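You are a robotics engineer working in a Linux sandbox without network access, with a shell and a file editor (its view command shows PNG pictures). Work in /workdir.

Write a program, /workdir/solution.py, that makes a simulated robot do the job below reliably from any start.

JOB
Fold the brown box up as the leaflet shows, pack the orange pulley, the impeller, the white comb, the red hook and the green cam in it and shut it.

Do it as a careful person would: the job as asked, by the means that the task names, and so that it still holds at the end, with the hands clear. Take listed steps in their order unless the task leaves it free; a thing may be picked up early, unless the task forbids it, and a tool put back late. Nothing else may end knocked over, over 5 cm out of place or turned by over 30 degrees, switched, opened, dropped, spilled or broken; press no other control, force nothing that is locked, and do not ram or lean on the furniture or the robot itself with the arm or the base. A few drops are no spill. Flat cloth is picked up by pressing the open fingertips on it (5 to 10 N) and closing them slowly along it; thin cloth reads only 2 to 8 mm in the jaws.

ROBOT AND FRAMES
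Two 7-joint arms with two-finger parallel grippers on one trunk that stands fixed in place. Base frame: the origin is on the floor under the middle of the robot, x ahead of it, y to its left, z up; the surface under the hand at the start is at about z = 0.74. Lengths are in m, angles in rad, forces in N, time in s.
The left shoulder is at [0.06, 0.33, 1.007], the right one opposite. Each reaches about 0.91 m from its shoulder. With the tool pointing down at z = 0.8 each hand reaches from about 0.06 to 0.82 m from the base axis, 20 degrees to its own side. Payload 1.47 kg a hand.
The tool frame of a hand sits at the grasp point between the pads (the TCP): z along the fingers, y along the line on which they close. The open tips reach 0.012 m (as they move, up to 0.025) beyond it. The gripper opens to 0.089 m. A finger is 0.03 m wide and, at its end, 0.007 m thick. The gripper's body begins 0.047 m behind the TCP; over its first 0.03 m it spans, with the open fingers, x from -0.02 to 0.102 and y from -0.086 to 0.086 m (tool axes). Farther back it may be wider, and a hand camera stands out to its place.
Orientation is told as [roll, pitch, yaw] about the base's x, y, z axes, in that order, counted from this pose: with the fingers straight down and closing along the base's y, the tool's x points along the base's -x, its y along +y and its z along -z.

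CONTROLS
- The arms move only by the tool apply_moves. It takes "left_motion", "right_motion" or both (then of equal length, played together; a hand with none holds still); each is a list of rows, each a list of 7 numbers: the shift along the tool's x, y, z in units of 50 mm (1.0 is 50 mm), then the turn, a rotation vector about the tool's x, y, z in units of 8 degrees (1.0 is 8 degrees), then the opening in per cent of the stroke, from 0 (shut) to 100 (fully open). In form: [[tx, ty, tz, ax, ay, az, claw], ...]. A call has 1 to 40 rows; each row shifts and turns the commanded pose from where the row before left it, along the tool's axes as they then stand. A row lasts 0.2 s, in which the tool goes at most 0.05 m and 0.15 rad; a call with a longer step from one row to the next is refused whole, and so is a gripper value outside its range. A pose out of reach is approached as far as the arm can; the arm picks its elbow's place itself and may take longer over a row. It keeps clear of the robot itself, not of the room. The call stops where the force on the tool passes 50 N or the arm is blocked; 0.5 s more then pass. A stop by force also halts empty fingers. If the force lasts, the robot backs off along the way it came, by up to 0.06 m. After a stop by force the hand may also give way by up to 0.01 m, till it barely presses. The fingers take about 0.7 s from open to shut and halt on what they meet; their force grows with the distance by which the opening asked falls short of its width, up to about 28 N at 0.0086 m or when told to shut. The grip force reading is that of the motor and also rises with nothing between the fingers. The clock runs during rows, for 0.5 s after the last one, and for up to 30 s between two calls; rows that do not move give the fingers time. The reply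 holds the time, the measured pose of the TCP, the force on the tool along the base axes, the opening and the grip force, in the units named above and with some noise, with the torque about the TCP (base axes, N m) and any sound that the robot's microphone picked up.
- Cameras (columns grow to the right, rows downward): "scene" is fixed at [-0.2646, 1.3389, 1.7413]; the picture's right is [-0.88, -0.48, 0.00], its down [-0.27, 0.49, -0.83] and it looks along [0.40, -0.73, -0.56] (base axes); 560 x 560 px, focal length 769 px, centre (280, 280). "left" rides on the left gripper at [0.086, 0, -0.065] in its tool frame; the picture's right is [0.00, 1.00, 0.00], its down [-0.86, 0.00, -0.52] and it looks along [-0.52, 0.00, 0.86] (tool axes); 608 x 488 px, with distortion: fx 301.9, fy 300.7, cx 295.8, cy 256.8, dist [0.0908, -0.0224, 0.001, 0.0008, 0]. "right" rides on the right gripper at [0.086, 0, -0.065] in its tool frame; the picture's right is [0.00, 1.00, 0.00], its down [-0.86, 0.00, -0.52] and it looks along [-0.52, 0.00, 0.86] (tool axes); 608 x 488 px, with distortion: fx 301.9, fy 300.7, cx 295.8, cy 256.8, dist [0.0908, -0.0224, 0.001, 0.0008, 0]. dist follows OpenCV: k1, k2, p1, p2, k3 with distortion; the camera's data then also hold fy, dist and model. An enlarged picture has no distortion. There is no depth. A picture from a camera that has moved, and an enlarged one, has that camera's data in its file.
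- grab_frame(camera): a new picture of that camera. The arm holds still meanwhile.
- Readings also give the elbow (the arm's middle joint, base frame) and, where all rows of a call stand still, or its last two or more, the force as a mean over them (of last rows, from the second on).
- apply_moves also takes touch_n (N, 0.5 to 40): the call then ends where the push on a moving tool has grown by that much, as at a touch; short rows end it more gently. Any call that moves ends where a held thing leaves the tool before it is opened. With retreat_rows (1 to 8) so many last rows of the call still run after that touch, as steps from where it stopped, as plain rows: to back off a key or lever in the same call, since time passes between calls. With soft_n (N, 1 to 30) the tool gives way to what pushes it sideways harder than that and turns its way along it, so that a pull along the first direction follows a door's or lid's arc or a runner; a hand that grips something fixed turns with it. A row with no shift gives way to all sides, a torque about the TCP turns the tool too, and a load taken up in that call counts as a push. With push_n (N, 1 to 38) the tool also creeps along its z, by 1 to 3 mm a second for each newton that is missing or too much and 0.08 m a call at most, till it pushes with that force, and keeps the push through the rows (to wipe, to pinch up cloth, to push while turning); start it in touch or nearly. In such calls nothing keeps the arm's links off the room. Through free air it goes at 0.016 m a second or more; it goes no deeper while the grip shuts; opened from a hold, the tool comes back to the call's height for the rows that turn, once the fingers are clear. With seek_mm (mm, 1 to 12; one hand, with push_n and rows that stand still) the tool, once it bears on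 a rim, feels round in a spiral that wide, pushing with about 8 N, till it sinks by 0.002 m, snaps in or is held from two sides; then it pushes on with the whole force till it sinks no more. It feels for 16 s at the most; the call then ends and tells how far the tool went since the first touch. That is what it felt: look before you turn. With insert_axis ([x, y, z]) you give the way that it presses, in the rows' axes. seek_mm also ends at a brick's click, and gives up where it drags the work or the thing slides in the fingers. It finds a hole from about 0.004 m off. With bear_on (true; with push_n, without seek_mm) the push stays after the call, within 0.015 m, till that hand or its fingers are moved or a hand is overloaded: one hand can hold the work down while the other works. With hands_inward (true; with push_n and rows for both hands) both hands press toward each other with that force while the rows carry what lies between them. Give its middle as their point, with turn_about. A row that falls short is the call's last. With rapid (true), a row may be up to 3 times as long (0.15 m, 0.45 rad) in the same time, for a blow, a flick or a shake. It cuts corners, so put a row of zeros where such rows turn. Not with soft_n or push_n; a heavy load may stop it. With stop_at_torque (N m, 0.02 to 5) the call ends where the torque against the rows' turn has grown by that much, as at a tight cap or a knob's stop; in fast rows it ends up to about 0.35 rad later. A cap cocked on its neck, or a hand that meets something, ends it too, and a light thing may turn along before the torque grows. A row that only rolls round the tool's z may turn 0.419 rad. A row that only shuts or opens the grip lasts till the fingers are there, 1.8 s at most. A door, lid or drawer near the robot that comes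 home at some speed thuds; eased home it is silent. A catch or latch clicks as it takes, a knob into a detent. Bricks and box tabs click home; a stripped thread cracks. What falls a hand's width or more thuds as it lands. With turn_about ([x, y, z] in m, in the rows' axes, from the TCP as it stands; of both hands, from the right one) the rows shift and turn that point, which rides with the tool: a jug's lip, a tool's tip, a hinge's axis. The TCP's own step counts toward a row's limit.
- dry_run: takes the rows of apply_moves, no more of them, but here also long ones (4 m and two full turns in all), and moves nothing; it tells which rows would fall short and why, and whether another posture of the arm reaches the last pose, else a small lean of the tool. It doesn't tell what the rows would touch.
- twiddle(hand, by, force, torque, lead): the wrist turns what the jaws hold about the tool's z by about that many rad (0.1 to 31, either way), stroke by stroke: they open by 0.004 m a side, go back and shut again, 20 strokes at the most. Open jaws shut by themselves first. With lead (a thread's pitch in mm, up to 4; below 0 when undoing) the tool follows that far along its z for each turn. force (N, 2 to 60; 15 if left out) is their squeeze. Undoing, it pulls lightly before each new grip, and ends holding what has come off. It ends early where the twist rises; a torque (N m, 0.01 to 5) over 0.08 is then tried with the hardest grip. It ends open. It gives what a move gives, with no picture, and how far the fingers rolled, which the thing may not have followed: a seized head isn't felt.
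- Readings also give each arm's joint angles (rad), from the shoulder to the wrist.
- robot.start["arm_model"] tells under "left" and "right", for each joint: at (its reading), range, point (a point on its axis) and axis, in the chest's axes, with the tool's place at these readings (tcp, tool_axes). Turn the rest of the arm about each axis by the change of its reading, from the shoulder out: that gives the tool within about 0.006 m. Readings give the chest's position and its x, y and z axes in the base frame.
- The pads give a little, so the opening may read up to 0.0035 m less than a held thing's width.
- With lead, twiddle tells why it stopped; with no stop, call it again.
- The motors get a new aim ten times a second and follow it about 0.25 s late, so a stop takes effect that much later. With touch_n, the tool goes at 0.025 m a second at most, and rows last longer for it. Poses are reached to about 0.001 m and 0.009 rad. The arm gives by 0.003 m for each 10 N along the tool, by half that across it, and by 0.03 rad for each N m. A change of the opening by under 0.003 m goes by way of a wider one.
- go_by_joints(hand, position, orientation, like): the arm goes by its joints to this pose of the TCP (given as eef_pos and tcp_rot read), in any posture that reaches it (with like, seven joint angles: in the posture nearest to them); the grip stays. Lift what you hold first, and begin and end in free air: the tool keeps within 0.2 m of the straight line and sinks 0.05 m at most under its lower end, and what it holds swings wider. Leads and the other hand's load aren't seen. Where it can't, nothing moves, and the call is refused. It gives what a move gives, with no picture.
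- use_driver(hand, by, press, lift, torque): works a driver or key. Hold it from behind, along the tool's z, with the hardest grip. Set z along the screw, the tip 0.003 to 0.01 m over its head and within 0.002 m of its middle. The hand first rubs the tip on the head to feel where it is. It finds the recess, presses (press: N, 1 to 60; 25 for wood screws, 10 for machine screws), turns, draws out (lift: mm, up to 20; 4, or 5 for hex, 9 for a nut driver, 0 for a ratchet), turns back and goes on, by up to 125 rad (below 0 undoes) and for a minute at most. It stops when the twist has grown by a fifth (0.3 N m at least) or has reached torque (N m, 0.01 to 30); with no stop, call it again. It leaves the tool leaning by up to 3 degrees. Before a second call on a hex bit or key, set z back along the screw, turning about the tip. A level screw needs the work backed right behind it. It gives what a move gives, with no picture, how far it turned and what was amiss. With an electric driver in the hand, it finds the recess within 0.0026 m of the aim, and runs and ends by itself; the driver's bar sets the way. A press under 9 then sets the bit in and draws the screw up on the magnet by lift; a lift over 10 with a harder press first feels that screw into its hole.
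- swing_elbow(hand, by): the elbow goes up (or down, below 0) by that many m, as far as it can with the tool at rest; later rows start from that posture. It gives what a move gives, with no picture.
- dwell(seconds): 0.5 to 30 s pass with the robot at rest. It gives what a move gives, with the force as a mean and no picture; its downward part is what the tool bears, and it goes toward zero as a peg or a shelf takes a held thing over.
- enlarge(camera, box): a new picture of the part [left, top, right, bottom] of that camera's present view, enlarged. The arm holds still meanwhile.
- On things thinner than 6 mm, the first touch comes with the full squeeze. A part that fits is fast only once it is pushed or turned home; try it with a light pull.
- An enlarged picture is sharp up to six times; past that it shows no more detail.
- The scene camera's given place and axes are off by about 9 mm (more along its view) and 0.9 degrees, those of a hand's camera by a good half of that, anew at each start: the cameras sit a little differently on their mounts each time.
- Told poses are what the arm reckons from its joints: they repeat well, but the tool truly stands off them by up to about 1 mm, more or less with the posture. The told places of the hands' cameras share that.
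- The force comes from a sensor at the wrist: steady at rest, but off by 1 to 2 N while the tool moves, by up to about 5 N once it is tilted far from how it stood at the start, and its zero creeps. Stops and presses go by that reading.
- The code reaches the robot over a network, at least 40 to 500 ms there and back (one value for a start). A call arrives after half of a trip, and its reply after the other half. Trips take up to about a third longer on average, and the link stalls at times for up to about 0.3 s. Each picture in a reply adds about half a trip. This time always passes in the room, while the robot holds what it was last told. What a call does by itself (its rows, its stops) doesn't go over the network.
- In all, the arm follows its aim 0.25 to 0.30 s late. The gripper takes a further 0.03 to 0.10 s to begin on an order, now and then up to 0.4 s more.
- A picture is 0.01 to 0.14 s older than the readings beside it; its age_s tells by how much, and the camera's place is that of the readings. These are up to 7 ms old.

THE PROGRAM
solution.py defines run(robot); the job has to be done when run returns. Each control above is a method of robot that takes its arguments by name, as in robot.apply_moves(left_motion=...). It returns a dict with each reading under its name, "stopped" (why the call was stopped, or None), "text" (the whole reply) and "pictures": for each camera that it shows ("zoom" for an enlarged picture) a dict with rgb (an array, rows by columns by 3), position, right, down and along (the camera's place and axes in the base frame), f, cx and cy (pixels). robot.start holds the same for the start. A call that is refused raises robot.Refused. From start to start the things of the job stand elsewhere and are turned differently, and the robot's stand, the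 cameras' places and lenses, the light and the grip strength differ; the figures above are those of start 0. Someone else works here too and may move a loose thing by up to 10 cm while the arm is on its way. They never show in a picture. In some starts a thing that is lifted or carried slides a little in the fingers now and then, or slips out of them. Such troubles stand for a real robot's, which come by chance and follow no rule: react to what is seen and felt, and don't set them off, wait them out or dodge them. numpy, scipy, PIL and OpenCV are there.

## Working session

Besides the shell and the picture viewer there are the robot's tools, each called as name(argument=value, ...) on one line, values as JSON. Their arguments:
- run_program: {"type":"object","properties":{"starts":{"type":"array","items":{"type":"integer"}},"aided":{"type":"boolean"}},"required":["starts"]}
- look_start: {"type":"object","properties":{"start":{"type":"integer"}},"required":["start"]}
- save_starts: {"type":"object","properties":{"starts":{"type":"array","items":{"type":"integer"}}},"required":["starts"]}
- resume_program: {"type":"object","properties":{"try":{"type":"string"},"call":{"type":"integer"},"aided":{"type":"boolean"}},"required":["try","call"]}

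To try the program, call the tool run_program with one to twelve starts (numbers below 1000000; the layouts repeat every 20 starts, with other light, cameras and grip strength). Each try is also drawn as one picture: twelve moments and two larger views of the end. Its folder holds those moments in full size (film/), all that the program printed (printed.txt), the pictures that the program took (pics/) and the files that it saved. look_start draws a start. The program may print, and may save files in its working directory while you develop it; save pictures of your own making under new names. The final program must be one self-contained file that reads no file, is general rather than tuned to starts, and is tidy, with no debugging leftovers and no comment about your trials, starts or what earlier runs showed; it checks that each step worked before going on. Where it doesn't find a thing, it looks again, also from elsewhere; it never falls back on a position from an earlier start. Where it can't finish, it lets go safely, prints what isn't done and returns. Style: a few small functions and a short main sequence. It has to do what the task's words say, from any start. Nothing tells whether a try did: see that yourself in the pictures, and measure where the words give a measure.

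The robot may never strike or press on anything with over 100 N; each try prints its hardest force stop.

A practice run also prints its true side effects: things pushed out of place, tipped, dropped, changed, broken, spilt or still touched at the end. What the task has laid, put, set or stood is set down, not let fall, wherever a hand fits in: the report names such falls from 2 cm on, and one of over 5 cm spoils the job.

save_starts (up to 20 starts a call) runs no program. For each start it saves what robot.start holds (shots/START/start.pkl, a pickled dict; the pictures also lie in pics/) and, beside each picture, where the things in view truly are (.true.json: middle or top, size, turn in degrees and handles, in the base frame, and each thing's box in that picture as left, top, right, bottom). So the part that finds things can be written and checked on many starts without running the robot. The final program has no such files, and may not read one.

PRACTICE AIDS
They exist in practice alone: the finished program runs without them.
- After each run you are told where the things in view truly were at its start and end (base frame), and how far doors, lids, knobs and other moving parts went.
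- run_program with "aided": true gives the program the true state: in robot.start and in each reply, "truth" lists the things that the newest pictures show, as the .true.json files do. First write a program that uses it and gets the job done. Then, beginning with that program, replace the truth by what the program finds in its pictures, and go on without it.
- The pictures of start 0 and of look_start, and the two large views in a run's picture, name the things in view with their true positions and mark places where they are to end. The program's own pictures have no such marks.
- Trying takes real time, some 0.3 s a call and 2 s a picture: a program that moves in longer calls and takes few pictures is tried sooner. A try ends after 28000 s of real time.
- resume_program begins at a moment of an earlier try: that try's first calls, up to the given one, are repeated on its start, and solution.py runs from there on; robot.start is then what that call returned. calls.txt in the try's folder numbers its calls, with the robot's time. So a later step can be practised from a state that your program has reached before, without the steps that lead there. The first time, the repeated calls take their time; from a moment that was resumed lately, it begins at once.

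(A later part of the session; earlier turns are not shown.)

```bash
cd /workdir && cat solution.py | head -420
```

```text
"""Folds the mailer box in the leaflet's order, packs the five parts in it and shuts it.

Lengths are in mm and angles in degrees. The box's frame lies on the table under the middle of the base panel,
with v toward the lid, u across it (away from the robot) and z up.
"""
import re
from collections import namedtuple
from contextlib import suppress

import cv2
import numpy as np
from scipy.ndimage import map_coordinates
from scipy.optimize import least_squares
from scipy.spatial.transform import Rotation

DOWN = np.diag([-1.0, 1.0, -1.0])
STROKE = 88.9
HANDS = ("left", "right")
SHOULDER = {"left": (60, 330, 1007), "right": (60, -330, 1007)}
JOINT_GIVE = np.array([0.6, 1.1, 1.6, 0.7, 0, 0.65, 0])
U, V, Z = np.eye(3)
Stop = namedtuple("Stop", "tcp axes width pace")


def vec(*a):
    return np.array(a, float)


def turn(axis, degrees):
    return Rotation.from_euler(axis, degrees, degrees=True).as_matrix()


def polar(degrees):
    return np.cos(np.radians(degrees)), np.sin(np.radians(degrees))


def grip(yaw=0, lean_u=0, lean_v=0):
    """Tool axes: fingers down, turned by yaw, the wrist then leant toward +u and +v."""
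    return turn("x", -lean_v) @ turn("y", lean_u) @ turn("z", yaw) @ DOWN


def finger_reach(width):
    """How far the finger tips stand beyond the TCP at this opening."""
    return np.sqrt(55 ** 2 - (width / 2 - 9) ** 2) - 30.04


class Snag(Exception):
    """A step didn't go as it should."""


class Arms:
    """Both hands, moved by way points that are given in mm in the frame of the box."""

    def __init__(self, robot):
        self.robot, self.reply, self.model = robot, robot.start, robot.start["arm_model"]
        self.origin, self.frame = vec(0, 0, 740), np.eye(3)
        self.carrying, self.clicks = False, 0
        self.aim, self.zero = {}, {h: np.zeros(3) for h in HANDS}
        for hand in HANDS:
            self.aim[hand] = Stop(*self.pose(hand), self.width(hand), 0)

    def set_frame(self, x, y, yaw):
        self.origin[:2], self.frame = (x, y), turn("z", yaw)

    def to_base(self, point):
        return self.origin + np.asarray(point, float) @ self.frame.T

    def to_box(self, point):
        return (np.asarray(point, float) - self.origin) @ self.frame

    def pose(self, hand):
        axes = Rotation.from_euler("xyz", self.reply[hand + "_tcp_rot"]).as_matrix() @ DOWN
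        return 1000 * np.array(self.reply[hand + "_eef_pos"]), axes

    def width(self, hand):
        return 1000 * self.reply[hand + "_width"]

    def tip(self, hand, offset=(0, 0, 0)):
        tcp, axes = self.pose(hand)
        return self.to_box(tcp + axes @ (vec(0, 0, finger_reach(self.width(hand))) + offset))

    def force(self, hand):
        reading = self.reply.get(hand + "_mean force", self.reply[hand + "_wrist_force"])
        return (np.array(reading) - self.zero[hand]) @ self.frame

    def settle(self, hand):
        """With the hand in free air: take its pose as its aim and its force reading as zero."""
        self.zero[hand] = self.zero[hand] + self.frame @ self.force(hand)
        self.aim[hand] = self.aim[hand]._replace(tcp=self.pose(hand)[0])

    def resync(self, hand):
        self.aim[hand] = Stop(*self.pose(hand), self.aim[hand].width, 0)

    def at(self, point, axes, width=0, pace=40, offset=(0, 0, 0)):
        """Way point that puts the middle of the tips, or a point offset from it, at this point."""
        axes = self.frame @ axes
        return Stop(self.to_base(point) - axes @ (vec(0, 0, finger_reach(width)) + offset), axes, width, pace)

    def easy(self, hand, point, axes):
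        """The tool axes, leant as far as needed to keep the wrist well within the arm's reach."""
        arm = np.asarray(point) - 271 * axes[:, 2] - self.to_box(SHOULDER[hand])
        span = np.linalg.norm(arm)
        tilt = (np.clip(span, 300, 670) - span) / 271
        return Rotation.from_rotvec(tilt * np.cross(Z, arm) / span).as_matrix() @ axes

    def by(self, hand, shift=(0, 0, 0), width=None, pace=40):
        """Way point at this shift from the hand's present aim."""
        aim = self.aim[hand]
        return Stop(aim.tcp + self.frame @ shift, aim.axes, aim.width if width is None else width, pace)

    def touch(self, hand, stop, newtons):
        """Moves a hand toward a way point and tells whether it met something on the way."""
        try:
            self.move(options={"touch_n": newtons}, **{hand: [stop]})
        except Snag:
            if "as was asked" in (self.reply["stopped"] or ""):
                return True
            raise
        return False

    def move(self, hold=0, options=None, **ways):
        """Runs the hands' way points together. Card that slides off the fingers is no reason to stop."""
        steps = self.interpolate(ways, hold)
        while any(steps.values()):
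            rows = {hand + "_motion": [row(a, b) for a, b in zip([self.aim[hand]] + stops, stops[:40])]
                    for hand, stops in steps.items()}
            self.reply = self.robot.apply_moves(**rows, **(options or {}))
            self.clicks += self.reply["text"].count("click")
            stopped = self.reply["stopped"] or ""
            if "left the tool" in stopped and not self.carrying:
                steps = self.take_up(steps, int(re.search(r"row (\d+)", stopped + " row 40").group(1)))
                continue
            self.aim.update({hand: stops[:40][-1] for hand, stops in steps.items()})
            if stopped or "out of reach" in self.reply["text"]:
                for hand in HANDS if stopped else ways:
                    self.resync(hand)
                raise Snag("a move was cut short")
            steps = {hand: stops[40:] for hand, stops in steps.items()}

    def take_up(self, steps, number):
        """The steps that are left after a stop in this row, for both hands, as a stop slackens both."""
        left = {hand: stops[min(number, len(stops)) - 1:] for hand, stops in steps.items()}
        count = len(next(iter(left.values())))
        ways = {hand: [stop._replace(pace=50) for stop in left.get(hand, [self.aim[hand]] * count)] for hand in HANDS}
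        for hand in HANDS:
            self.resync(hand)
            ways[hand].insert(0, ways[hand][0]._replace(pace=4))
        return self.interpolate(ways, 0)

    def interpolate(self, ways, hold):
        steps = {hand: [self.aim[hand]] for hand in ways}
        for stops in zip(*ways.values()):
            legs = [(steps[h][-1], s, Rotation.from_matrix(steps[h][-1].axes.T @ s.axes).as_rotvec())
                    for h, s in zip(ways, stops)]
            count = max(rows_needed(*leg) for leg in legs)
            for hand, (a, b, spin) in zip(ways, legs):
                steps[hand] += [Stop(a.tcp + t * (b.tcp - a.tcp), a.axes @ Rotation.from_rotvec(t * spin).as_matrix(),
                                     a.width + t * (b.width - a.width), 0) for t in np.arange(1, count + 1) / count]
        return {hand: stops[1:] + stops[-1:] * hold for hand, stops in steps.items()}

    def give(self, hand, force):
        """How far the arm, as it now stands, yields when the work pushes on the tool with this force."""
        model = self.model[hand]
        rotation, shift, joints = np.eye(3), np.zeros(3), []
        bends = np.array(self.reply[hand + "_joint angles"]) - model["at"]
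        for point, axis, bend in zip(np.array(model["point"]), np.array(model["axis"]), bends):
            joints.append((rotation @ point + shift, rotation @ axis))
            spin = Rotation.from_rotvec(axis * bend).as_matrix()
            rotation, shift = rotation @ spin, shift + rotation @ (point - spin @ point)
        tcp = rotation @ model["tcp"] + shift
        levers = np.array([np.cross(axis, tcp - point) for point, axis in joints]) @ self.frame
        return 0.2 * force + (JOINT_GIVE * (levers @ force)) @ levers

    def bear(self, hand, force):
        """Shifts the aim of a hand that is in touch until the work pushes back with this force."""
        for _ in range(2):
            miss = self.force(hand) - force
            if np.linalg.norm(miss) < 4:
                break
            self.move(1, **{hand: [self.by(hand, self.give(hand, miss), pace=4)]})

    def fly(self, hand, stop):
        """Takes a hand through free air to a way point, with the elbow upright and the wrist unwound."""
        side, arm, ahead = 1 if hand == "left" else -1, stop.tcp - SHOULDER[hand], -stop.axes[:, 0]
        bearing, yaw = np.degrees(np.arctan2([arm[1], ahead[1]], [arm[0], ahead[0]]))
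        like = np.radians([-side * bearing, 15, 0, 110, 0, 90, side * (yaw - bearing) % 360 - 180])
        self.reply = self.robot.go_by_joints(hand=hand, position=(stop.tcp / 1000).tolist(), like=like.tolist(),
                                             orientation=Rotation.from_matrix(stop.axes @ DOWN).as_euler("xyz").tolist())
        self.resync(hand)
        if self.reply["stopped"]:
            raise Snag("a move was cut short")

    def rise(self, hand, height, width=None):
        return self.by(hand, max(0, height - self.tip(hand)[2]) * Z, width)


def rows_needed(a, b, spin):
    return int(np.ceil(max(np.linalg.norm(b.tcp - a.tcp) / b.pace, np.linalg.norm(spin) / 0.14, 1) - 1e-6))


def row(a, b):
    spin = Rotation.from_matrix(a.axes.T @ b.axes).as_rotvec(degrees=True)
    return [*(a.axes.T @ (b.tcp - a.tcp) / 50).tolist(), *(spin / 8).tolist(), float(np.clip(100 * b.width / STROKE, 0, 100))]


TABLE = 740
CAMERA = (86, 0, -89)
PLAN_CORNER = vec(120, -450)
PLAN = np.dstack([*np.mgrid[:740, :1100] + PLAN_CORNER[:, None, None], np.full((740, 1100), TABLE)])
Part = namedtuple("Part", "hue strength light levels width length berth")
PARTS = {
    "red hook": Part((0, 9), (0.25, 1), 0.25, (2, 16), 50, 31, (-52, -17)),
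    "white comb": Part((0, 181), (-1, 0.17), 1.3, (16,), 22, 54, (-40, 35)),
    "orange pulley": Part((18, 7), (0.46, 1), 1.0, (16,), 42, 42, (47, -21)),
    "green cam": Part((130, 25), (0.16, 1), 0.25, (2, 16), 32, 45, (36, 31)),
    "impeller": Part((222, 18), (0.25, 1), 0.25, (2, 16), 47, 47, (-4, -18))}
Panel = namedtuple("Panel", "parent out hinge outline")


def both_halves(*half):
    return [*half, *[(-u, v) for u, v in half[::-1]]]


def blank():
    """The flat box as a tree of panels, each with the way out over its crease and the crease's distance."""
    panels = {
        "base": Panel(None, -V, -81.5, both_halves((86.5, -81.5), (86.5, 81.5))),
        "front": Panel("base", -V, 81.5, both_halves((86.5, -81.5), (86.5, -134.5))),
        "rim": Panel("front", -V, 134.5, both_halves((84, -134.5), (84, -141.3))),
        "inner": Panel("rim", -V, 141.3, both_halves((83.5, -141.3), (81.3, -191.5))),
        "back": Panel("base", V, 81.5, both_halves((86.5, 81.5), (86.5, 134.5))),
        "lid": Panel("back", V, 134.5, both_halves((82, 134.5), (82, 288))),
        "flap": Panel("lid", V, 288, both_halves((77, 288), (65, 332)))}
    ear = [(89.5, 78.5), (137.5, 78.5), (137.5, 117.5), (127.5, 137.5), (89.5, 137.5)]
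    wing = [(82, 140.5), (90, 142.5), (101, 149.5), (110, 160.5), (120, 177), (126.5, 191.5), (126.5, 264), (82, 281)]
    for s in (-1, 1):
        side = [(86.5 * s, -78.5), (139.5 * s, -78.5), (139.5 * s, 78.5), (86.5 * s, 78.5)]
        panels["side", s] = Panel("base", s * U, 86.5, side)
        panels["wing", s] = Panel("lid", s * U, 82, vec(*wing) * (s, 1))
        panels["tab", s] = Panel("inner", -V, 0, [(32 * s, -191), (66 * s, -191), (66 * s, -194.3), (32 * s, -194.3)])
        for e in (-1, 1):
            panels["ear", s, e] = Panel(("side", s), e * V, 78.5, vec(*ear) * (s, e))
    return panels


PANELS = blank()


def slabs(folds):
    """The corners of each panel in the frame of the box, with the creases bent by these angles."""
    places, corners = {None: (np.eye(3), np.zeros(3))}, []
    for name, (parent, out, hinge, outline) in PANELS.items():
        bend = Rotation.from_rotvec(np.cross(out, Z) * folds.get(name, 0), degrees=True).as_matrix()
        pivot, (rotation, shift) = hinge * out + 1.5 * Z, places[parent]
        rotation, shift = places[name] = rotation @ bend, shift + rotation @ (pivot - bend @ pivot)
        corners.append(vec(*[(u, v, z) for z in (0, 3) for u, v in outline]) @ rotation.T + shift)
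    return corners


def placed(points, pose):
    return points @ turn("z", pose[2]).T + (pose[0], pose[1], TABLE)


class View:
    """A picture of a hand's camera, freed of distortion. The mount is the camera's offset from its told place."""

    def __init__(self, shot, mount):
        self.lens = np.array([[shot["f"], 0, shot["cx"]], [0, shot["fy"], shot["cy"]], [0, 0, 1]])
        self.rgb = cv2.undistort(shot["rgb"], self.lens, np.array(shot["dist"])).astype(np.float32)
        self.position, self.mount = 1000 * np.array(shot["position"]), mount
        self.axes = np.array([shot["right"], shot["down"], shot["along"]])
        smooth = cv2.GaussianBlur(self.rgb, (0, 0), 0.8) + 4
        self.warmth = np.log(smooth[..., 0] / smooth[..., 2])
        self.light = smooth.max(axis=2)
        self.clear = cv2.erode(np.float32(self.light > 55), np.ones((5, 5)))

    def project(self, points):
        spin = Rotation.from_rotvec(self.mount[3:], degrees=True).as_matrix()
        rays = ((points - self.position) @ self.axes.T + self.mount[:3]) @ (self.lens @ spin).T
        return rays[..., :2] / np.maximum(rays[..., 2:], 20)

    def plan(self, image, height=0):
        """The image as a map of the level plane at this height over the table, 1 mm to a pixel."""
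        return cv2.remap(image, np.float32(self.project(PLAN + height * Z)), None, cv2.INTER_LINEAR)

    def silhouette(self, corners):
        mask = np.zeros(self.light.shape, np.float32)
        for slab in corners:
            cv2.fillConvexPoly(mask, cv2.convexHull(np.int32(16 * self.project(slab))), 1, shift=4)
        return mask

    def outline(self, corners):
        """Spots along the box's outline, each as two corners and a share of the way, and the outward normals."""
        spots, first, flat = [], 0, self.project(np.vstack(corners))
        for slab in corners:
            ring = first + cv2.convexHull(np.float32(flat[first:first + len(slab)]), returnPoints=False)[:, 0]
            for a, b in zip(ring, np.roll(ring, -1)):
                length = min(np.linalg.norm(flat[b] - flat[a]), 600)
                spots += [(a, b, step / length) for step in np.arange(3, length - 3, 5)]
            first += len(slab)
        spots = np.array(spots)
        along = flat[spots[:, 1].astype(int)] - flat[spots[:, 0].astype(int)]
        normals = along[:, ::-1] * (1, -1) / np.linalg.norm(along, axis=1, keepdims=True)
        beyond = self.project(points_at(spots, corners))[:, None] + vec(2, 4, 6)[:, None] * normals[:, None]
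        free = sample(self.silhouette(corners), beyond).max(axis=1) < 0.5
        return spots[free], normals[free]

    def edges(self, pixels, normals, reach):
        """Along each normal, how far out the card ends (nan if it doesn't), and whether that spot is in view."""
        steps = np.arange(-reach - 2, reach + 2.1, 0.5)
        lines = pixels[:, None] + steps[:, None] * normals[:, None]
        warmth = sample(self.warmth, lines)
        drop = warmth[:, :-8] - warmth[:, 8:]
        best = (drop - 0.01 * abs(steps[4:-4])).argmax(axis=1)[:, None]
        slope = np.maximum(-np.gradient(warmth, axis=1), 0) ** 2 * (abs(np.arange(len(steps)) - 4 - best) <= 4)
        offsets = (slope * steps).sum(axis=1) / (slope.sum(axis=1) + 1e-9) - 0.35
        seen = sample(self.clear, lines[:, ::4]).min(axis=1) > 0.5
        return np.where(seen & (drop.max(axis=1) > 0.2), offsets, np.nan), seen


def sample(image, pixels):
    return map_coordinates(image, [pixels[..., 1], pixels[..., 0]], order=1)


def points_at(spots, corners):
    corners, share = np.vstack(corners), spots[:, 2:]
    return (1 - share) * corners[spots[:, 0].astype(int)] + share * corners[spots[:, 1].astype(int)]


def search(views, folds, pose, span):
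    """The pose within span (mm, mm, degrees) of this one at which most of the outline parts card from table."""
    shifts = np.stack(np.meshgrid(*[np.arange(-s, s + 1, 8) for s in span[:2]], [0]), -1).reshape(-1, 1, 3)
    best = []
    for yaw in pose[2] + np.arange(-span[2], span[2] + 1, 3):
        corners, score = [placed(slab, (*pose[:2], yaw)) for slab in slabs(folds)], 0
        for view in views:
            spots, normals = (a[::2] for a in view.outline(corners))
            pixels = view.project(points_at(spots, corners) + shifts)
            inside, outside = pixels - 6 * normals, pixels + 6 * normals
            drop = np.clip(sample(view.warmth, inside) - sample(view.warmth, outside), -0.4, 0.4)
            score = score + (drop * sample(view.clear, inside) * sample(view.clear, outside)).sum(axis=1)
        best.append((score.max(), *(pose[:2] + shifts[score.argmax(), 0, :2]), yaw))
    return vec(*max(best)[1:])


def fit(views, folds, pose, loose=(), mounts=()):
    """Fits the pose, the loose creases and the given mounts to the card's edges. Also tells the share that fits."""
    start = np.concatenate([pose, [folds.get(name, 0) for name in loose], *mounts])
    spread = np.concatenate([(8, 8, 3), [3] * len(loose), *[(3, 3, 3, 0.3, 0.3, 0.3)] * len(mounts)])
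    folds, values = dict(folds), start

    def shape(values):
        folds.update(zip(loose, values[3:]))
        for mount, offset in zip(mounts, values[3 + len(loose):].reshape(-1, 6)):
            mount[:] = offset
        return [placed(slab, values) for slab in slabs(folds)]

    def misses(values):
        corners = shape(values)
        gaps = [((view.project(points_at(spots, corners)) - goals) * normals).sum(axis=1)
                for view, spots, normals, goals in matches]
        return np.concatenate([*gaps, 0.3 * (values - start) / spread])

    for reach in (12, 8, 4, 2):
        corners, matches, in_view = shape(values), [], 0
        for view in views:
            spots, normals = view.outline(corners)
            pixels = view.project(points_at(spots, corners))
            offsets, seen = view.edges(pixels, normals, reach)
            found, in_view = np.isfinite(offsets), in_view + seen.sum()
            matches.append((view, spots[found], normals[found], (pixels + offsets[:, None] * normals)[found]))
        values = least_squares(misses, values, bounds=(start - 6 * spread, start + 6 * spread), x_scale=spread,
                               loss="cauchy", f_scale=reach / 4, max_nfev=8).x
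    gaps = misses(values)[:-len(values)]
    return values[:3], folds, (abs(gaps) < 3).sum() / max(in_view, 40)


def bare(view, corners):
    """The map of where the view is hidden by neither the fingers nor the box."""
    return view.plan(view.clear * (1 - cv2.dilate(view.silhouette(corners), np.ones((7, 7))))) > 0.9


def table_edges(left_view, right_view, corners):
    """The x of the table's near edge and the y of its left edge."""
    def colours(view):
        colour = np.log(view.plan(cv2.GaussianBlur(view.rgb, (0, 0), 1.5)) + 4)
        return np.where(bare(view, corners)[..., None], colour - 0.7 * colour.mean(axis=2, keepdims=True), np.nan)

    def first_step(strip, least):
        steps = np.ma.masked_invalid(strip[8:] - strip[:-8])
        size = np.linalg.norm(np.ma.median(steps, axis=1).filled(0), axis=1) * (steps.count(axis=1)[:, 0] > least)
        if size.max() < 0.03:
            raise Snag("the table's edge isn't seen")
        first = np.argmax(size > 0.03)
        return 4 + first + np.average(np.arange(14), weights=np.append(size, [0] * 14)[first:first + 14] ** 2)

    near = 420 - first_step(colours(right_view)[300::-1, 50:600:2], 110)
    row = int(near - PLAN_CORNER[0])
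    return near, 330 + first_step(colours(left_view)[row + 10:row + 330:2, 780:].transpose(1, 0, 2), 40)


def hues(view, table):
    """Hue, strength and lightness of the picture, measured against the grey of the table."""
    grey = np.median(view.plan(view.rgb)[table], axis=0)
    return cv2.split(cv2.cvtColor(cv2.GaussianBlur(view.rgb, (0, 0), 0.7) / grey, cv2.COLOR_RGB2HSV))


def footprint(view, colours, part, floor=0):
    """The map of where the part's colour shows at each of its levels: its top, and its foot if its flanks show."""
    hue, strength, light = colours
    mask = (abs((hue - part.hue[0] + 180) % 360 - 180) < part.hue[1]) & (light > part.light)
    mask = np.float32(mask & (strength > part.strength[0]) & (strength <= part.strength[1]))
    return np.all([view.plan(mask, floor + level) > 0.4 for level in part.levels], axis=0)


def find_part(blobs, clutter, part):
    """All blobs that have the part's size and lie free, each as (misfit, x, y, direction of its width)."""
    blobs = cv2.morphologyEx(np.uint8(blobs), cv2.MORPH_CLOSE, np.ones((5, 5)))
    angles, found = np.arange(180), []
    across = np.array(polar(angles))
```

```bash
cd /workdir && sed -n 420,1002p solution.py
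```

```text
    across = np.array(polar(angles))
    for contour in cv2.findContours(blobs, cv2.RETR_EXTERNAL, cv2.CHAIN_APPROX_NONE)[0]:
        spans = (contour[:, 0, ::-1] + PLAN_CORNER) @ across
        size, middle = np.ptp(spans, axis=0) + 1, (spans.max(axis=0) + spans.min(axis=0)) / 2
        misfit = np.hypot(size - part.width, np.roll(size, -90) - part.length)
        best = (misfit + 0.5 * size).argmin()
        centre = np.linalg.solve(across[:, [best, best - 90]].T, middle[[best, best - 90]])
        if misfit[best] < 10:
            ring = centre + np.vstack([radius * side * across.T for radius in (40, 46) for side in (-1, 1)])
            crowded = sample(clutter, (ring - PLAN_CORNER)[:, ::-1]).mean()
            found.append((misfit[best] + 20 * crowded, *centre, best))
    return sorted(spot for spot in found if spot[0] < 14)


def scan(view, folds, pose, name):
    """The angle of a crease at which the box's silhouette best covers the card in the picture."""
    def cover(angle):
        return view.silhouette([placed(slab, pose) for slab in slabs({**folds, name: angle})])

    card = view.warmth > np.median(view.warmth[cover(folds[name]) * view.clear > 0]) - 0.2
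    return min(range(-15, 96, 5), key=lambda a: (abs(cover(a) - card) * view.clear).sum() + 2 * abs(a - folds[name]))


class Box:
    """What the pictures have shown: the box's pose and creases, the table's edges and where the parts lie."""

    def __init__(self, arms):
        self.arms, self.pose, self.folds, self.table, self.parts, self.packed = arms, None, {}, None, {}, []
        self.mounts = {hand: np.zeros(6) for hand in HANDS}

    def view(self, hand):
        return View(self.arms.robot.grab_frame(camera=hand)["pictures"][hand], self.mounts[hand])

    def corners(self):
        return [placed(slab, self.pose) for slab in slabs(self.folds)]

    def believe(self, pose, folds, share):
        """Takes a fit for true if most of the outline bears it out."""
        if share > 0.85:
            self.pose, self.folds = pose, folds
            self.arms.set_frame(*pose)
        return share > 0.85

    def track(self, view, expected):
        """Finds the box near where it was, else farther off, and measures the creases that should have moved."""
        guesses = [{**self.folds, **expected}] + [{**dict.fromkeys(expected, 0), **self.folds}] * bool(expected)
        for span in ((0, 0, 0), (32, 32, 9), (136, 136, 36)):
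            for folds in map(dict, guesses):
                pose = fit([view], folds, search([view], folds, self.pose, span))[0]
                for name in expected:
                    folds[name] = scan(view, folds, pose, name)
                if self.believe(*fit([view], folds, pose, list(expected))):
                    return True
        return False

    def holds(self, spot):
        return bool(np.all(abs(spot - self.pose[:2]) < 80))

    def table_map(self):
        near, left = self.table
        return (PLAN[..., 0] > near) & (PLAN[..., 0] < near + 460) & (PLAN[..., 1] < left)

    def note_parts(self, view):
        """Notes where the parts in this view lie and gives their names."""
        table, corners, seen = self.table_map(), self.corners(), []
        _, strength, light = colours = hues(view, table & bare(view, corners))
        clutter = 1 - view.plan(np.maximum((abs(light - 0.97) < 0.22) & (strength < 0.12), view.silhouette(corners)))
        for name, part in PARTS.items():
            for spot in find_part(footprint(view, colours, part) & table, clutter, part)[:1]:
                if name not in self.parts or spot[0] < self.parts[name][0] + 3:
                    self.parts[name] = vec(*spot)
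                    seen.append(name)
        return seen

    def note_contents(self, view):
        """Notes which parts lie in the tray, clear of where the lid's wings and flap will come."""
        colours, self.packed = hues(view, self.table_map() & bare(view, self.corners())), []
        for name, part in PARTS.items():
            u, v, _ = self.arms.to_box(PLAN[footprint(view, colours, part, 3)]).T
            inside, clear = (abs(u) < 85) & (abs(v) < 80), (abs(u) < 78) & (abs(v - 4) < 72)
            if clear.sum() > max(120, 0.95 * inside.sum()):
                self.packed.append(name)
        self.note_parts(view)


def park(arms, left=90, right=None, middle=0):
    """Takes the hands up and apart to either side of this v, and turns them to these yaws."""
    arms.move(**{hand: [arms.rise(hand, 200, 0)] for hand in HANDS})
    for hand, yaw, v in zip(HANDS, (left, right), (250, -200)):
        axes = arms.frame.T @ arms.aim[hand].axes if yaw is None else grip(yaw)
        arms.fly(hand, arms.at((0, middle + v, 220), axes))


def let_go(arms):
    """Sets down what a hand still carries, loosens the fingers and lifts both hands off the work."""
    for hand in HANDS:
        with suppress(Snag):
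            if arms.carrying and arms.width(hand) > 12:
                arms.touch(hand, arms.by(hand, -arms.tip(hand)[2] * Z, pace=5), 5)
    arms.carrying = False
    for hand, aside in zip(HANDS, (60, -60)):
        width = min(arms.width(hand) + 10, 88) * (arms.width(hand) > 3)
        way = [((0, 0, 2), 1), ((0, 0, 90), 10), ((0, aside, 120), 20)]
        with suppress(Snag):
            arms.move(**{hand: [arms.by(hand, shift, width, pace) for shift, pace in way]})


def look(arms, box, expected=None, middle=0, yaw=90, lean=18, camera=(0, 0, 320)):
    """Looks at the box, measures where it is and the creases that should have moved, and gives the view."""
    park(arms, yaw, middle=middle)
    for shift in ((0, 0, 0), (30, 40, 80), (-30, -40, 80)):
        arms.move(left=[arms.at(middle * V + camera + shift, grip(yaw, 0, lean), offset=CAMERA)])
        view = box.view("left")
        if box.track(view, expected or {}):
            return view
    raise Snag("the box isn't seen as it should be")


def survey(arms, box):
    """Views the blank with each camera from two sides, which also tells how the cameras sit on the hands."""
    def view_from(hand, x, y, z, axes):
        arms.fly(hand, arms.at(arms.to_box((x, y, TABLE + z + height)), arms.frame.T @ axes))
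        return box.view(hand)

    for height in (0, 40, -30):
        arms.move(**{hand: [arms.rise(hand, 260, 0)] for hand in HANDS})
        views = [view_from("right", 400, -170, 300, grip(0, 15)), view_from("left", 400, 190, 300, grip(0, 15)),
                 view_from("left", 440, 200, 250, grip(180, -10)), view_from("left", 400, 450, 280, grip(90)),
                 view_from("right", 400, 0, 300, grip(0, 15, -10)), view_from("right", 440, 50, 250, grip(180, -10, -10))]
        pose = search([views[1], views[4]], {}, vec(440, 120, 0), (176, 176, 51))
        if box.believe(*fit(views, {}, pose, mounts=list(box.mounts.values()))):
            box.table = table_edges(views[1], views[0], box.corners())
            for view in views:
                box.note_parts(view)
            return


def surveyed(arms, box):
    return box.table is not None


def work_spot(box, ys, liked, zones):
    """A pose for the box with table all round its sides and no part in these zones (u, v, half sizes)."""
    def worth(y):
        gaps = [np.linalg.norm(np.maximum(abs(spot[1:3] - (x + u, y + v)) - half, 0))
                for spot in box.parts.values() for u, v, *half in zones]
        return min(gaps + [32]) - 0.02 * abs(y - liked)

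    x = max(box.table[0] + 163, 375)
    return vec(x, max(ys, key=worth), 0)


def bring(arms, box, goal, drag):
    for _ in range(5):
        if np.all(abs(box.pose - goal) < (8, 12, 4.5)):
            return
        attempt(arms, lambda: drag(arms, box, goal))
        box.pose = goal
        look(arms, box)
    raise Snag("the box doesn't slide into place")


def drag_blank(arms, box, goal):
    """Drags the blank under a finger of each hand: slowly and firmly, or the fingers would slip on it."""
    spots = {"left": (215 * V, grip(180, 0, 10)), "right": (-165 * V, grip(180, 0, -10))}
    park(arms, 180, 180)
    ways, holds = {hand: [] for hand in HANDS}, {}
    for hand, (spot, axes) in spots.items():
        hold_down(arms, hand, spot, arms.easy(hand, spot, axes), newtons=22)
        holds[hand] = arms.to_box(arms.aim[hand].tcp), arms.frame.T @ arms.aim[hand].axes
    for pose in np.linspace(box.pose, goal + 0.08 * (goal - box.pose), 5)[1:]:
        arms.set_frame(*pose)
        for hand, (tcp, axes) in holds.items():
            ways[hand].append(Stop(arms.to_base(tcp), arms.frame @ axes, 0, 1.6))
    arms.move(**ways)
    arms.move(**{hand: [arms.by(hand, 25 * Z, pace=6)] for hand in HANDS})


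def drag_tray(arms, box, goal):
    wall, axes = vec(0, -78, 30), grip(180)
    park(arms, right=180)
    arms.move(right=[arms.at(wall + 60 * Z, axes, 40), arms.at(wall, axes, 40, 15), arms.at(wall, axes)])
    arms.set_frame(*goal)
    arms.move(right=[arms.at(wall, axes, 0, 15), arms.at(wall, axes, 40), arms.at(wall + 70 * Z, axes, 40)])


def square_blank(arms, box):
    zones = [(0, -97, 87, 97), (0, 0, 140, 138), (0, -212, 35, 20), (0, 0, 178, 20)]
    bring(arms, box, work_spot(box, range(170, 241, 5), 180, zones), drag_blank)


def hold_down(arms, hand, point, axes, width=0, brace=(0, 0, 0), newtons=25):
    force = newtons * Z + brace
    arms.move(**{hand: [arms.at(point + 85 * Z, axes, width), arms.at(point + 14 * Z, axes, width, 15)]})
    arms.settle(hand)
    card = point + 3 * Z
    arms.move(1, **{hand: [arms.at(card, axes, width, 4), arms.at(card - 0.8 * arms.give(hand, force), axes, width, 4)]})
    arms.bear(hand, force)


def let_up(arms, hand):
    tip, axes, width = arms.tip(hand), arms.frame.T @ arms.aim[hand].axes, arms.aim[hand].width
    width += 8 * (width > 0)
    arms.move(**{hand: [arms.by(hand, 4 * Z, width), arms.at(tip + 3 * Z, axes, width, 5),
                        arms.at(tip + 90 * Z, axes, width)]})


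def press_edge(arms, hand, hinge, out, length, axes, newtons, width=0):
    """Sets a hand's lower finger on the table and presses it against a panel's edge. Gives a maker of way points."""
    nose, slack = (-15 * np.sign(axes[:, 0] @ out), -(width / 2 + 4) * np.sign(round(axes[2, 1], 3)), 0), 0

    def at(distance, z, pace=40, load=0, lift=0, axes=axes):
        point = hinge + (distance + slack) * out + z * Z - arms.give(hand, load * out + lift * Z)
        return arms.at(point, axes, width, pace, nose)

    arms.move(**{hand: [at(length + 7, 85), at(length + 7, 6, 15)]})
    arms.settle(hand)
    arms.move(1, **{hand: [at(length + 7, -0.7, 3), at(length, -0.7, 3), at(length, -0.7, 2.5, newtons)]})
    if arms.force(hand) @ out > 2:
        arms.bear(hand, newtons * out + 2 * Z)
        slack = np.clip((arms.tip(hand, nose) - hinge) @ out - length, -5, 5)
    return at


def fold_panel(arms, hand, hinge, out, length, axes, angle):
    """Raises a flat panel a little by its edge, gets under it and holds it bent far over, as card springs back."""
    at, lever = press_edge(arms, hand, hinge, out, length, axes, 13), 0.8 * length
    way = [at(length * c, length * s, 4, 13) for c, s in map(polar, (8, 16, 24, 32))]
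    way += [at(length + 8, length * 0.53, 8), at(length + 8, 1, 15), at(length, 1, 5, 10)]
    way += [at(length * c, length * s - 10, 6, 10) for c, s in map(polar, range(20, 56, 7))]
    way += [at(lever * c + 1.5 * s, lever * s - 1.5 * c, 10, 6) for c, s in map(polar, np.linspace(70, angle - 20, 5))]
    c, s = polar(angle)
    arms.move(22, **{hand: way + [at(lever * c, lever * s + 3, 4, 10 * s, -10 * c)]})
    arms.move(**{hand: [at(-15, 50, 15), at(10, 90, 20)]})


def fold_edgewise(arms, s, middle, half_width, length, axes, angle):
    """Folds the panel on the near (-1) or far (1) edge of the base or the lid, which the other hand holds down."""
    hand, holder = HANDS[::s]
    park(arms, 180, 0, 0.9 * middle)
    hold_down(arms, holder, middle * V - 45 * s * U, grip(90 - 90 * s, 0, -25 * s), brace=-4 * s * U)
    fold_panel(arms, hand, middle * V + half_width * s * U, s * U, length, turn("z", 90 + 90 * s) @ axes, angle)
    let_up(arms, holder)


def fold_side(arms, box, s):
    square_blank(arms, box)
    fold_edgewise(arms, s, 0, 86.5, 53, grip(0, 0, -15), 147)


def side_stands(arms, box, s):
    look(arms, box, {("side", s): 85, ("ear", s, -1): -12, ("ear", s, 1): -12})
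    return box.folds["side", s] > 72


def sweep_ear(arms, hand, s, e, axes):
    """Sweeps an ear round with one finger and pinches it against its side to crease it."""
    def at(du, dv, z=20, width=0, pace=15):
        point, finger = vec(s * (86.5 + du), e * (78.5 + dv), z), (0, -np.sign(s * axes[0, 1]) * (width / 2 + 4), 0)
        return arms.at(point, arms.easy(hand, point + s * width / 2 * U, axes), width, pace, finger)

    arms.move(12, **{hand: [at(48, 35, 90, pace=40), at(48, 35), at(48, 35), at(18, 58), at(0, 61), at(-23, 55),
                            at(-40, 38), at(-42, 34, 20, 76, 1.2), at(-46, 15, 20, 76), at(-42, -10, 20, 76),
                            at(-24, -25, 20, 26, 3)]})
    arms.move(**{hand: [at(-88, -25, 20, 84, 8), at(-66, -25, 20, 84, 6), at(-66, -25, 90, 84, 30)]})


def fold_ears(arms, box, e):
    """Folds in the two ears at the front (-1) or the back (1)."""
    hand, holder = HANDS[::e]
    park(arms, 270, 90)
    hold_down(arms, holder, (-70 if e > 0 else 45) * V, grip(180 - 90 * e, 0, -10 * e), 50)
    for s in (-1, 1):
        if box.folds["ear", s, e] < 50:
            sweep_ear(arms, hand, s, e, grip(180 + 90 * e, 0, 8 * e))
    let_up(arms, holder)


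def ears_in(arms, box, e):
    look(arms, box, {name: 85 for s in (-1, 1) for name in (("side", s), ("ear", s, e))})
    return min(box.folds["ear", s, e] for s in (-1, 1)) > 50


def raise_front(arms):
    """One finger lifts the inner wall's edge by friction, so that the other gets below it and pushes the wall up."""
    at, below = press_edge(arms, "right", vec(-25, -81.5, 0), -V, 110, grip(86, -1), 11, 44), grip(94, 18)
    arms.move(right=[at(109.5, 9, 3, 11, axes=grip(86, 8)), at(108.5, 18, 3, 10, axes=grip(86, 18))])
    arc = [(111, 18, 9), (106, 36, 5), (99, 50, 3), (91, 61, 3), (81, 72, 3), (66, 84, 3), (50, 94, 3), (33, 101, 3),
           (15, 104, 3), (-3, 102, 3)]
    arms.move(10, right=[at(distance, z, 6, load, axes=below) for distance, z, load in arc])
    arms.move(right=[at(40, 102, 15, axes=below), at(115, 85, 20)])


def roll_front(arms, bent):
    """One finger backs the front wall. The other creases its top, then rolls the inner wall over the ears and down."""
    def jaws(outer, inner, pace=6):
        a, b = (vec(0, -81.5 - distance, z) for distance, z in (outer, inner))
        lean = np.degrees(np.arctan2(b[2] - a[2], b[1] - a[1]))
        return arms.at((a + b) / 2, grip(180, 0, -lean), np.linalg.norm(b - a), pace)

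    round_straight = [((88, 43), (53, 78)), ((53, 53), (18, 88)), ((25, 56), (-10, 91)), ((13, 49), (-24, 84)),
                      ((7, 40), (-26, 68))]
    round_bent = [((60, 30), (22, 72)), ((26, 30), (-12, 72)), ((13, 34), (-22, 70))]
    crease = [((12, 35), (-22, 58)), ((23, 31), (-8, 52)), ((9, 37), (-26, 64))]
    roll = [((11, 31), (-21, 52)), ((5, 27), (-21, 41)), ((2.5, 20), (-26, 28)), ((2.5, 12), (-33, 12)),
            ((3, 9), (-24, 6)), ((2, 8), (-16, 7)), ((1.5, 8), (-9, 8))]
    arms.move(right=[jaws((138, 45), (103, 80), 20), jaws((123, 37), (88, 72), 10)])
    arms.settle("right")
    for outer, inner in (round_bent if bent else round_straight) + crease + roll:
        arms.move(1, right=[jaws(outer, inner)])
        if arms.force("right")[2] > 32:
            raise Snag("the inner wall jams")


def lock_front(arms):
    """Pinches the double wall and lets go downward, which draws the tabs into their slots, then presses it home."""
    axes = grip(180)
    arms.move(2, right=[arms.at((0, -78, 11), axes, 0, 4)])
    arms.move(right=[arms.at((0, -78, 3), axes, width, 2) for width in (0, 30)])
    arms.move(right=[arms.at((0, -78, 75), axes, 30), arms.at((0, -74, 80), axes, 0, 8)])
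    arms.touch("right", arms.at((0, -74, 48), axes, 0, 3), 18)
    arms.move(right=[arms.at((0, -74, 80), axes)])


def fold_front(arms, box):
    """Raises, rolls and locks the front wall, going on from where the last look showed it to be."""
    raised, rolled = (box.folds.get("front", 0) > angle for angle in (30, 84))
    park(arms, 270, 180 if raised else 90)
    hold_down(arms, "left", 45 * V, grip(270, 0, 10), 50)
    if not raised:
        raise_front(arms)
    if rolled:
        arms.move(right=[arms.at((0, -78, z), grip(180), 30, pace) for z, pace in ((80, 40), (11, 10))])
    else:
        arms.clicks = 0
        roll_front(arms, bent=raised)
    lock_front(arms)
    let_up(arms, "left")


def front_locked(arms, box):
    walls = {name: 89 for s in (-1, 1) for name in (("side", s), ("ear", s, -1))}
    look(arms, box, {"front": 90, "rim": 82, "inner": 98, **walls})
    if box.folds["front"] > 84:
        box.folds.update(rim=82, inner=98)
        return arms.clicks >= 2
    return False


def fold_back(arms, box):
    """Draws the lid onto the table, then creases the back wall by pinning it and tipping the tray up."""
    if box.folds.get("base", 0) < 5:
        last = int(min(130, box.table[1] - 360))
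        zones = [(0, 0, 90, 85), (0, -102, 20, 20), (0, 227, 165, 20)]
        bring(arms, box, work_spot(box, range(last, min(last, 20) - 1, -5), 50, zones), drag_tray)
    park(arms, 180, 90)
    hold_down(arms, "left", vec(-8, 108, 0), grip(180, 0, 35), brace=4 * V)
    at = press_edge(arms, "right", 81.5 * V, -V, 164.5, grip(90), 9)

    def arc(angles, load, radius=164.5):
        return [at(radius * c - 6 * s, radius * s + 6 * c, 10, load * c, load * s) for c, s in map(polar, angles)]

    arms.move(15, right=arc(range(0, 91, 9), 9))
    arms.move(right=arc((80, 70, 60), 6) + arc([50], 0, 170) + arc([45], 0, 200))
    let_up(arms, "left")


def back_creased(arms, box):
    look(arms, box, {"base": 38, "back": 38}, 120)
    return box.folds["back"] > 25


def fold_wing(arms, box, s):
    fold_edgewise(arms, s, 227, 82, 44.5, turn("z", 35) @ grip(0, 0, -20), 155)


def wing_stands(arms, box, s):
    look(arms, box, {("wing", s): 95}, 200)
    return box.folds["wing", s] > 84


def fold_flap(arms, box):
    """Folds the flap only part way, so that its spring will hold it against the front wall."""
    park(arms, 270, 0, 200)
    hold_down(arms, "right", 190 * V, grip(0, 0, -25), brace=-4 * V)
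    fold_panel(arms, "left", 288 * V, V, 44, grip(270), 103)
    let_up(arms, "right")


def flap_stands(arms, box):
    look(arms, box, {"flap": 62}, 230)
    return box.folds["flap"] > 48


def lower_tray(arms, box):
    park(arms, 180, 90, 150)
    arc = [vec(0, 81.5 - 160 * c + 56 * s, 1.5 + 160 * s + 56 * c) for c, s in map(polar, range(60, -1, -10))]
    arms.move(right=[arms.at(point, grip(90), 0, 15) for point in arc])


def tray_level(arms, box):
    look(arms, box, {"base": 0, "back": box.folds["back"]}, 40)
    return box.folds["base"] < 6


def span(hand, point):
    return np.linalg.norm(point[:2] - SHOULDER[hand][:2])


def grip_room(box, name, yaw, tray):
    """The least gap that the fingers and the camera keep to other parts and to the box, if that lies at tray."""
    spot, ahead, across = box.parts[name][1:3], vec(*polar(yaw)), vec(*polar(yaw + 90))
    fingers = vec(*[spot + a * ahead + side * (PARTS[name].width / 2 + out) * across
                    for out in (12, 23, 34) for side in (-1, 1) for a in (-16, 16)])
    u, v = (fingers - tray).T
    camera = spot - 102 * ahead - tray
    gaps = [*abs(np.maximum(abs(u) - 86.5, -78 - v)) - 4, max(abs(camera[0]) - 115, 70 - camera[1])]
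    gaps += [np.linalg.norm(fingers[:4] - other[1:3], axis=1).min() - 22 for key, other in box.parts.items() if key != name]
    return min(gaps)


def plan_grip(arms, box, name):
    """The hand, the place of its tips, its axes, and how far the tray should first slide to make room."""
    part, spot = PARTS[name], box.parts[name][1:3]
    hand = "left" if span("right", spot) > max(675, span("left", spot)) else "right"
    liked = np.degrees(np.arctan2(*(spot - SHOULDER[hand][:2])[::-1])) + (-35 if hand == "right" else 35)
    yaws = range(0, 360, 10) if part.width == part.length else box.parts[name][3] + vec(90, 270)
    slides = [slide for slide in range(-120, 151, 30) if not slide or not box.holds(spot)
              and 0 < box.pose[1] + slide < 220 and span(hand, box.pose + (40, 30 + slide, 0)) < 700]

    def worth(plan):
        room = grip_room(box, name, plan[0], box.pose[:2] + (0, plan[1]))
        return min(room, 5) + 0.1 * min(room, 20) + 2 * polar(plan[0] - liked)[0] - 0.3 * abs(plan[1]) ** 0.5

    yaw, slide = max(((yaw, slide) for yaw in yaws for slide in slides), key=worth)
    point = arms.to_box((*spot, TABLE + 3 * box.holds(spot)))
    axes = arms.easy(hand, point, arms.frame.T @ grip(yaw))
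    return hand, point + (3 + 15 * abs(axes[2, 0]) + part.width / 2 * abs(axes[2, 1])) * Z, axes, slide


def seek_part(arms, box, name):
    """Looks over the table from one place after another till the part is seen."""
    park(arms)
    for x, y, yaw in ((420, -170, -10), (560, -120, -10), (350, -200, -90), (520, 0, -10), (480, -200, -180)):
        arms.fly("right", arms.at(arms.to_box((x, y, TABLE + 270)), arms.frame.T @ grip(yaw)))
        if name in box.note_parts(box.view("right")):
            return
    if name not in box.note_parts(look(arms, box, middle=100, camera=(0, 0, 420))):
        raise Snag(f"the {name} isn't found")


def hover(arms, box, name):
    """Brings a hand over the part, till the part is seen to lie where it was thought to. Gives the grip."""
    for _ in range(6):
        if name not in box.parts:
            seek_part(arms, box, name)
        hand, point, axes, slide = plan_grip(arms, box, name)
        if slide:
            bring(arms, box, vec(box.pose[0], box.pose[1] + slide, 0), drag_tray)
            continue
        park(arms, 0 if hand == "left" else 90, middle=-60 if hand == "left" else 50)
        arms.move(**{hand: [arms.by(hand, width=88)]})
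        arms.fly(hand, arms.at(point + 120 * Z, axes, 88))
        thought = box.parts.pop(name)
        if name in box.note_parts(box.view(hand)) and np.linalg.norm(box.parts[name][1:3] - thought[1:3]) < 10:
            plan = plan_grip(arms, box, name)
            if plan[0] == hand and not plan[3]:
                return plan[:3]
    raise Snag(f"the {name} can't be got at")


def pick(arms, box, name):
    hand, point, axes = hover(arms, box, name)
    width = PARTS[name].width
    arms.fly(hand, arms.at(point + 120 * Z, axes, 88))
    arms.move(**{hand: [arms.at(point + 60 * Z, axes, width + 18), arms.at(point + 25 * Z, axes, width + 18, 12)]})
    if arms.touch(hand, arms.at(point, axes, width + 18, 5), 6) and arms.tip(hand)[2] > point[2] + 5:
        raise Snag(f"the fingers don't get round the {name}")
    arms.move(2, **{hand: [arms.at(point, axes, width)._replace(width=0)]})
    arms.carrying = True
    if not 12 < arms.width(hand) < width + 12:
        raise Snag(f"the {name} isn't gripped")
    arms.move(**{hand: [arms.by(hand, 120 * Z, pace=20)]})
    return hand


def set_down(arms, hand, name):
    berth, width = vec(*PARTS[name].berth, 0), arms.width(hand)
    axes = arms.easy(hand, berth, grip(0 if arms.aim[hand].axes[0, 0] < 0 else 180))

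    def at(z, pace):
        return arms.at(berth + z * Z, axes, width, pace)._replace(width=0)

    arms.fly(hand, at(125, 0))
    arms.move(**{hand: [at(70, 20), at(30, 8)]})
    arms.touch(hand, at(1, 5), 5)
    if arms.tip(hand)[2] > 24 or arms.width(hand) < 12:
        raise Snag(f"the {name} doesn't get down into the box")
    arms.carrying = False
    arms.move(1, **{hand: [arms.by(hand, width=arms.width(hand) + 9)]})
    arms.move(**{hand: [arms.by(hand, 25 * Z, pace=10), arms.by(hand, 100 * Z)]})


def pack(arms, box):
    for name in PARTS:
        if name not in box.packed:
            attempt(arms, lambda: set_down(arms, pick(arms, box, name), name))
            all_packed(arms, box)


def all_packed(arms, box):
    box.note_contents(look(arms, box, {"back": box.folds["back"]}, 20))
    return len(box.packed) == len(PARTS)


def shut_lid(arms, box):
    """The left hand spans back wall and lid and rolls them shut. The right backs the box and tucks the flap in."""
    def spanning(distance, z, lean, pace=10):
        return arms.at((0, 81.5 + distance, z), grip(180, 0, lean), 60, pace, (0, -30, 0))

    def face(v, z, lean=0, pace=10):
        return arms.at((0, v, z), grip(90, 0, lean), 0, pace, (-15, 0, 0))

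    park(arms, 180, 90, 60)
    arms.move(left=[spanning(250, 150, 45, 40), spanning(250, 38, 72, 20)],
              right=[face(-110, 110, -25, 40), face(-100, 40, -25, 15)])
    arms.move(left=[spanning(60, 35, 72, 20), spanning(36, 35, 72), spanning(18, 42, 72), spanning(-1, 45, 72)],
              right=[face(-83, 40, -25)] * 4)
    arms.move(left=[spanning(-1, 45, 29, 6)])
    arms.move(right=[face(-115, 45, -25), face(-115, 60), face(-72, 60, 0, 4)])
    arms.move(left=[spanning(-1, 45, 15, 3)])
    arms.move(right=[face(-112, 62), face(-112, 42, -20), face(-83, 42, -20, 6)])
    arms.move(10, left=[spanning(-1, 45, 6, 3), spanning(-1, 45, -4, 2)])
    arms.move(left=[arms.by("left", (0, 5, 6), 68, 3), arms.by("left", (0, 30, 120), 68, 8)])
    arms.move(right=[face(-105, 45, -20), face(-105, 150, -20)])


def lid_shut(arms, box):
    look(arms, box, {"back": 90, "lid": 92, "flap": 88}, yaw=270, lean=25, camera=(0, 250, 270))
    return box.folds["back"] + box.folds["lid"] > 176


STEPS = [
    ("find the flat box", survey, surveyed),
    ("fold up the near side", fold_side, side_stands, -1),
    ("fold up the far side", fold_side, side_stands, 1),
    ("fold in the back ears", fold_ears, ears_in, 1),
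    ("fold in the front ears", fold_ears, ears_in, -1),
    ("fold and lock the front wall", fold_front, front_locked),
    ("fold the back wall", fold_back, back_creased),
    ("fold the near wing", fold_wing, wing_stands, -1),
    ("fold the far wing", fold_wing, wing_stands, 1),
    ("fold the lid's flap", fold_flap, flap_stands),
    ("set the tray level", lower_tray, tray_level),
    ("pack the five parts", pack, all_packed),
    ("shut the lid", shut_lid, lid_shut)]


def attempt(arms, action):
    """Runs an action and gives its result. If it hits a snag, says so and lets go."""
    try:
        return action()
    except (Snag, arms.robot.Refused) as trouble:
        print("Snag:", trouble)
        let_go(arms)


def achieve(arms, box, action, check, *args):
    for _ in range(6):
        attempt(arms, lambda: action(arms, box, *args))
        if check(arms, box, *args):
            return True
    return False


def run(robot):
    arms = Arms(robot)
    box = Box(arms)
    for number, (_, *step) in enumerate(STEPS):
        if not attempt(arms, lambda: achieve(arms, box, *step)):
            print("Not done:", "; ".join(job for job, *_ in STEPS[number:]))
            return
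    print("The box is folded, packed and shut.")
```

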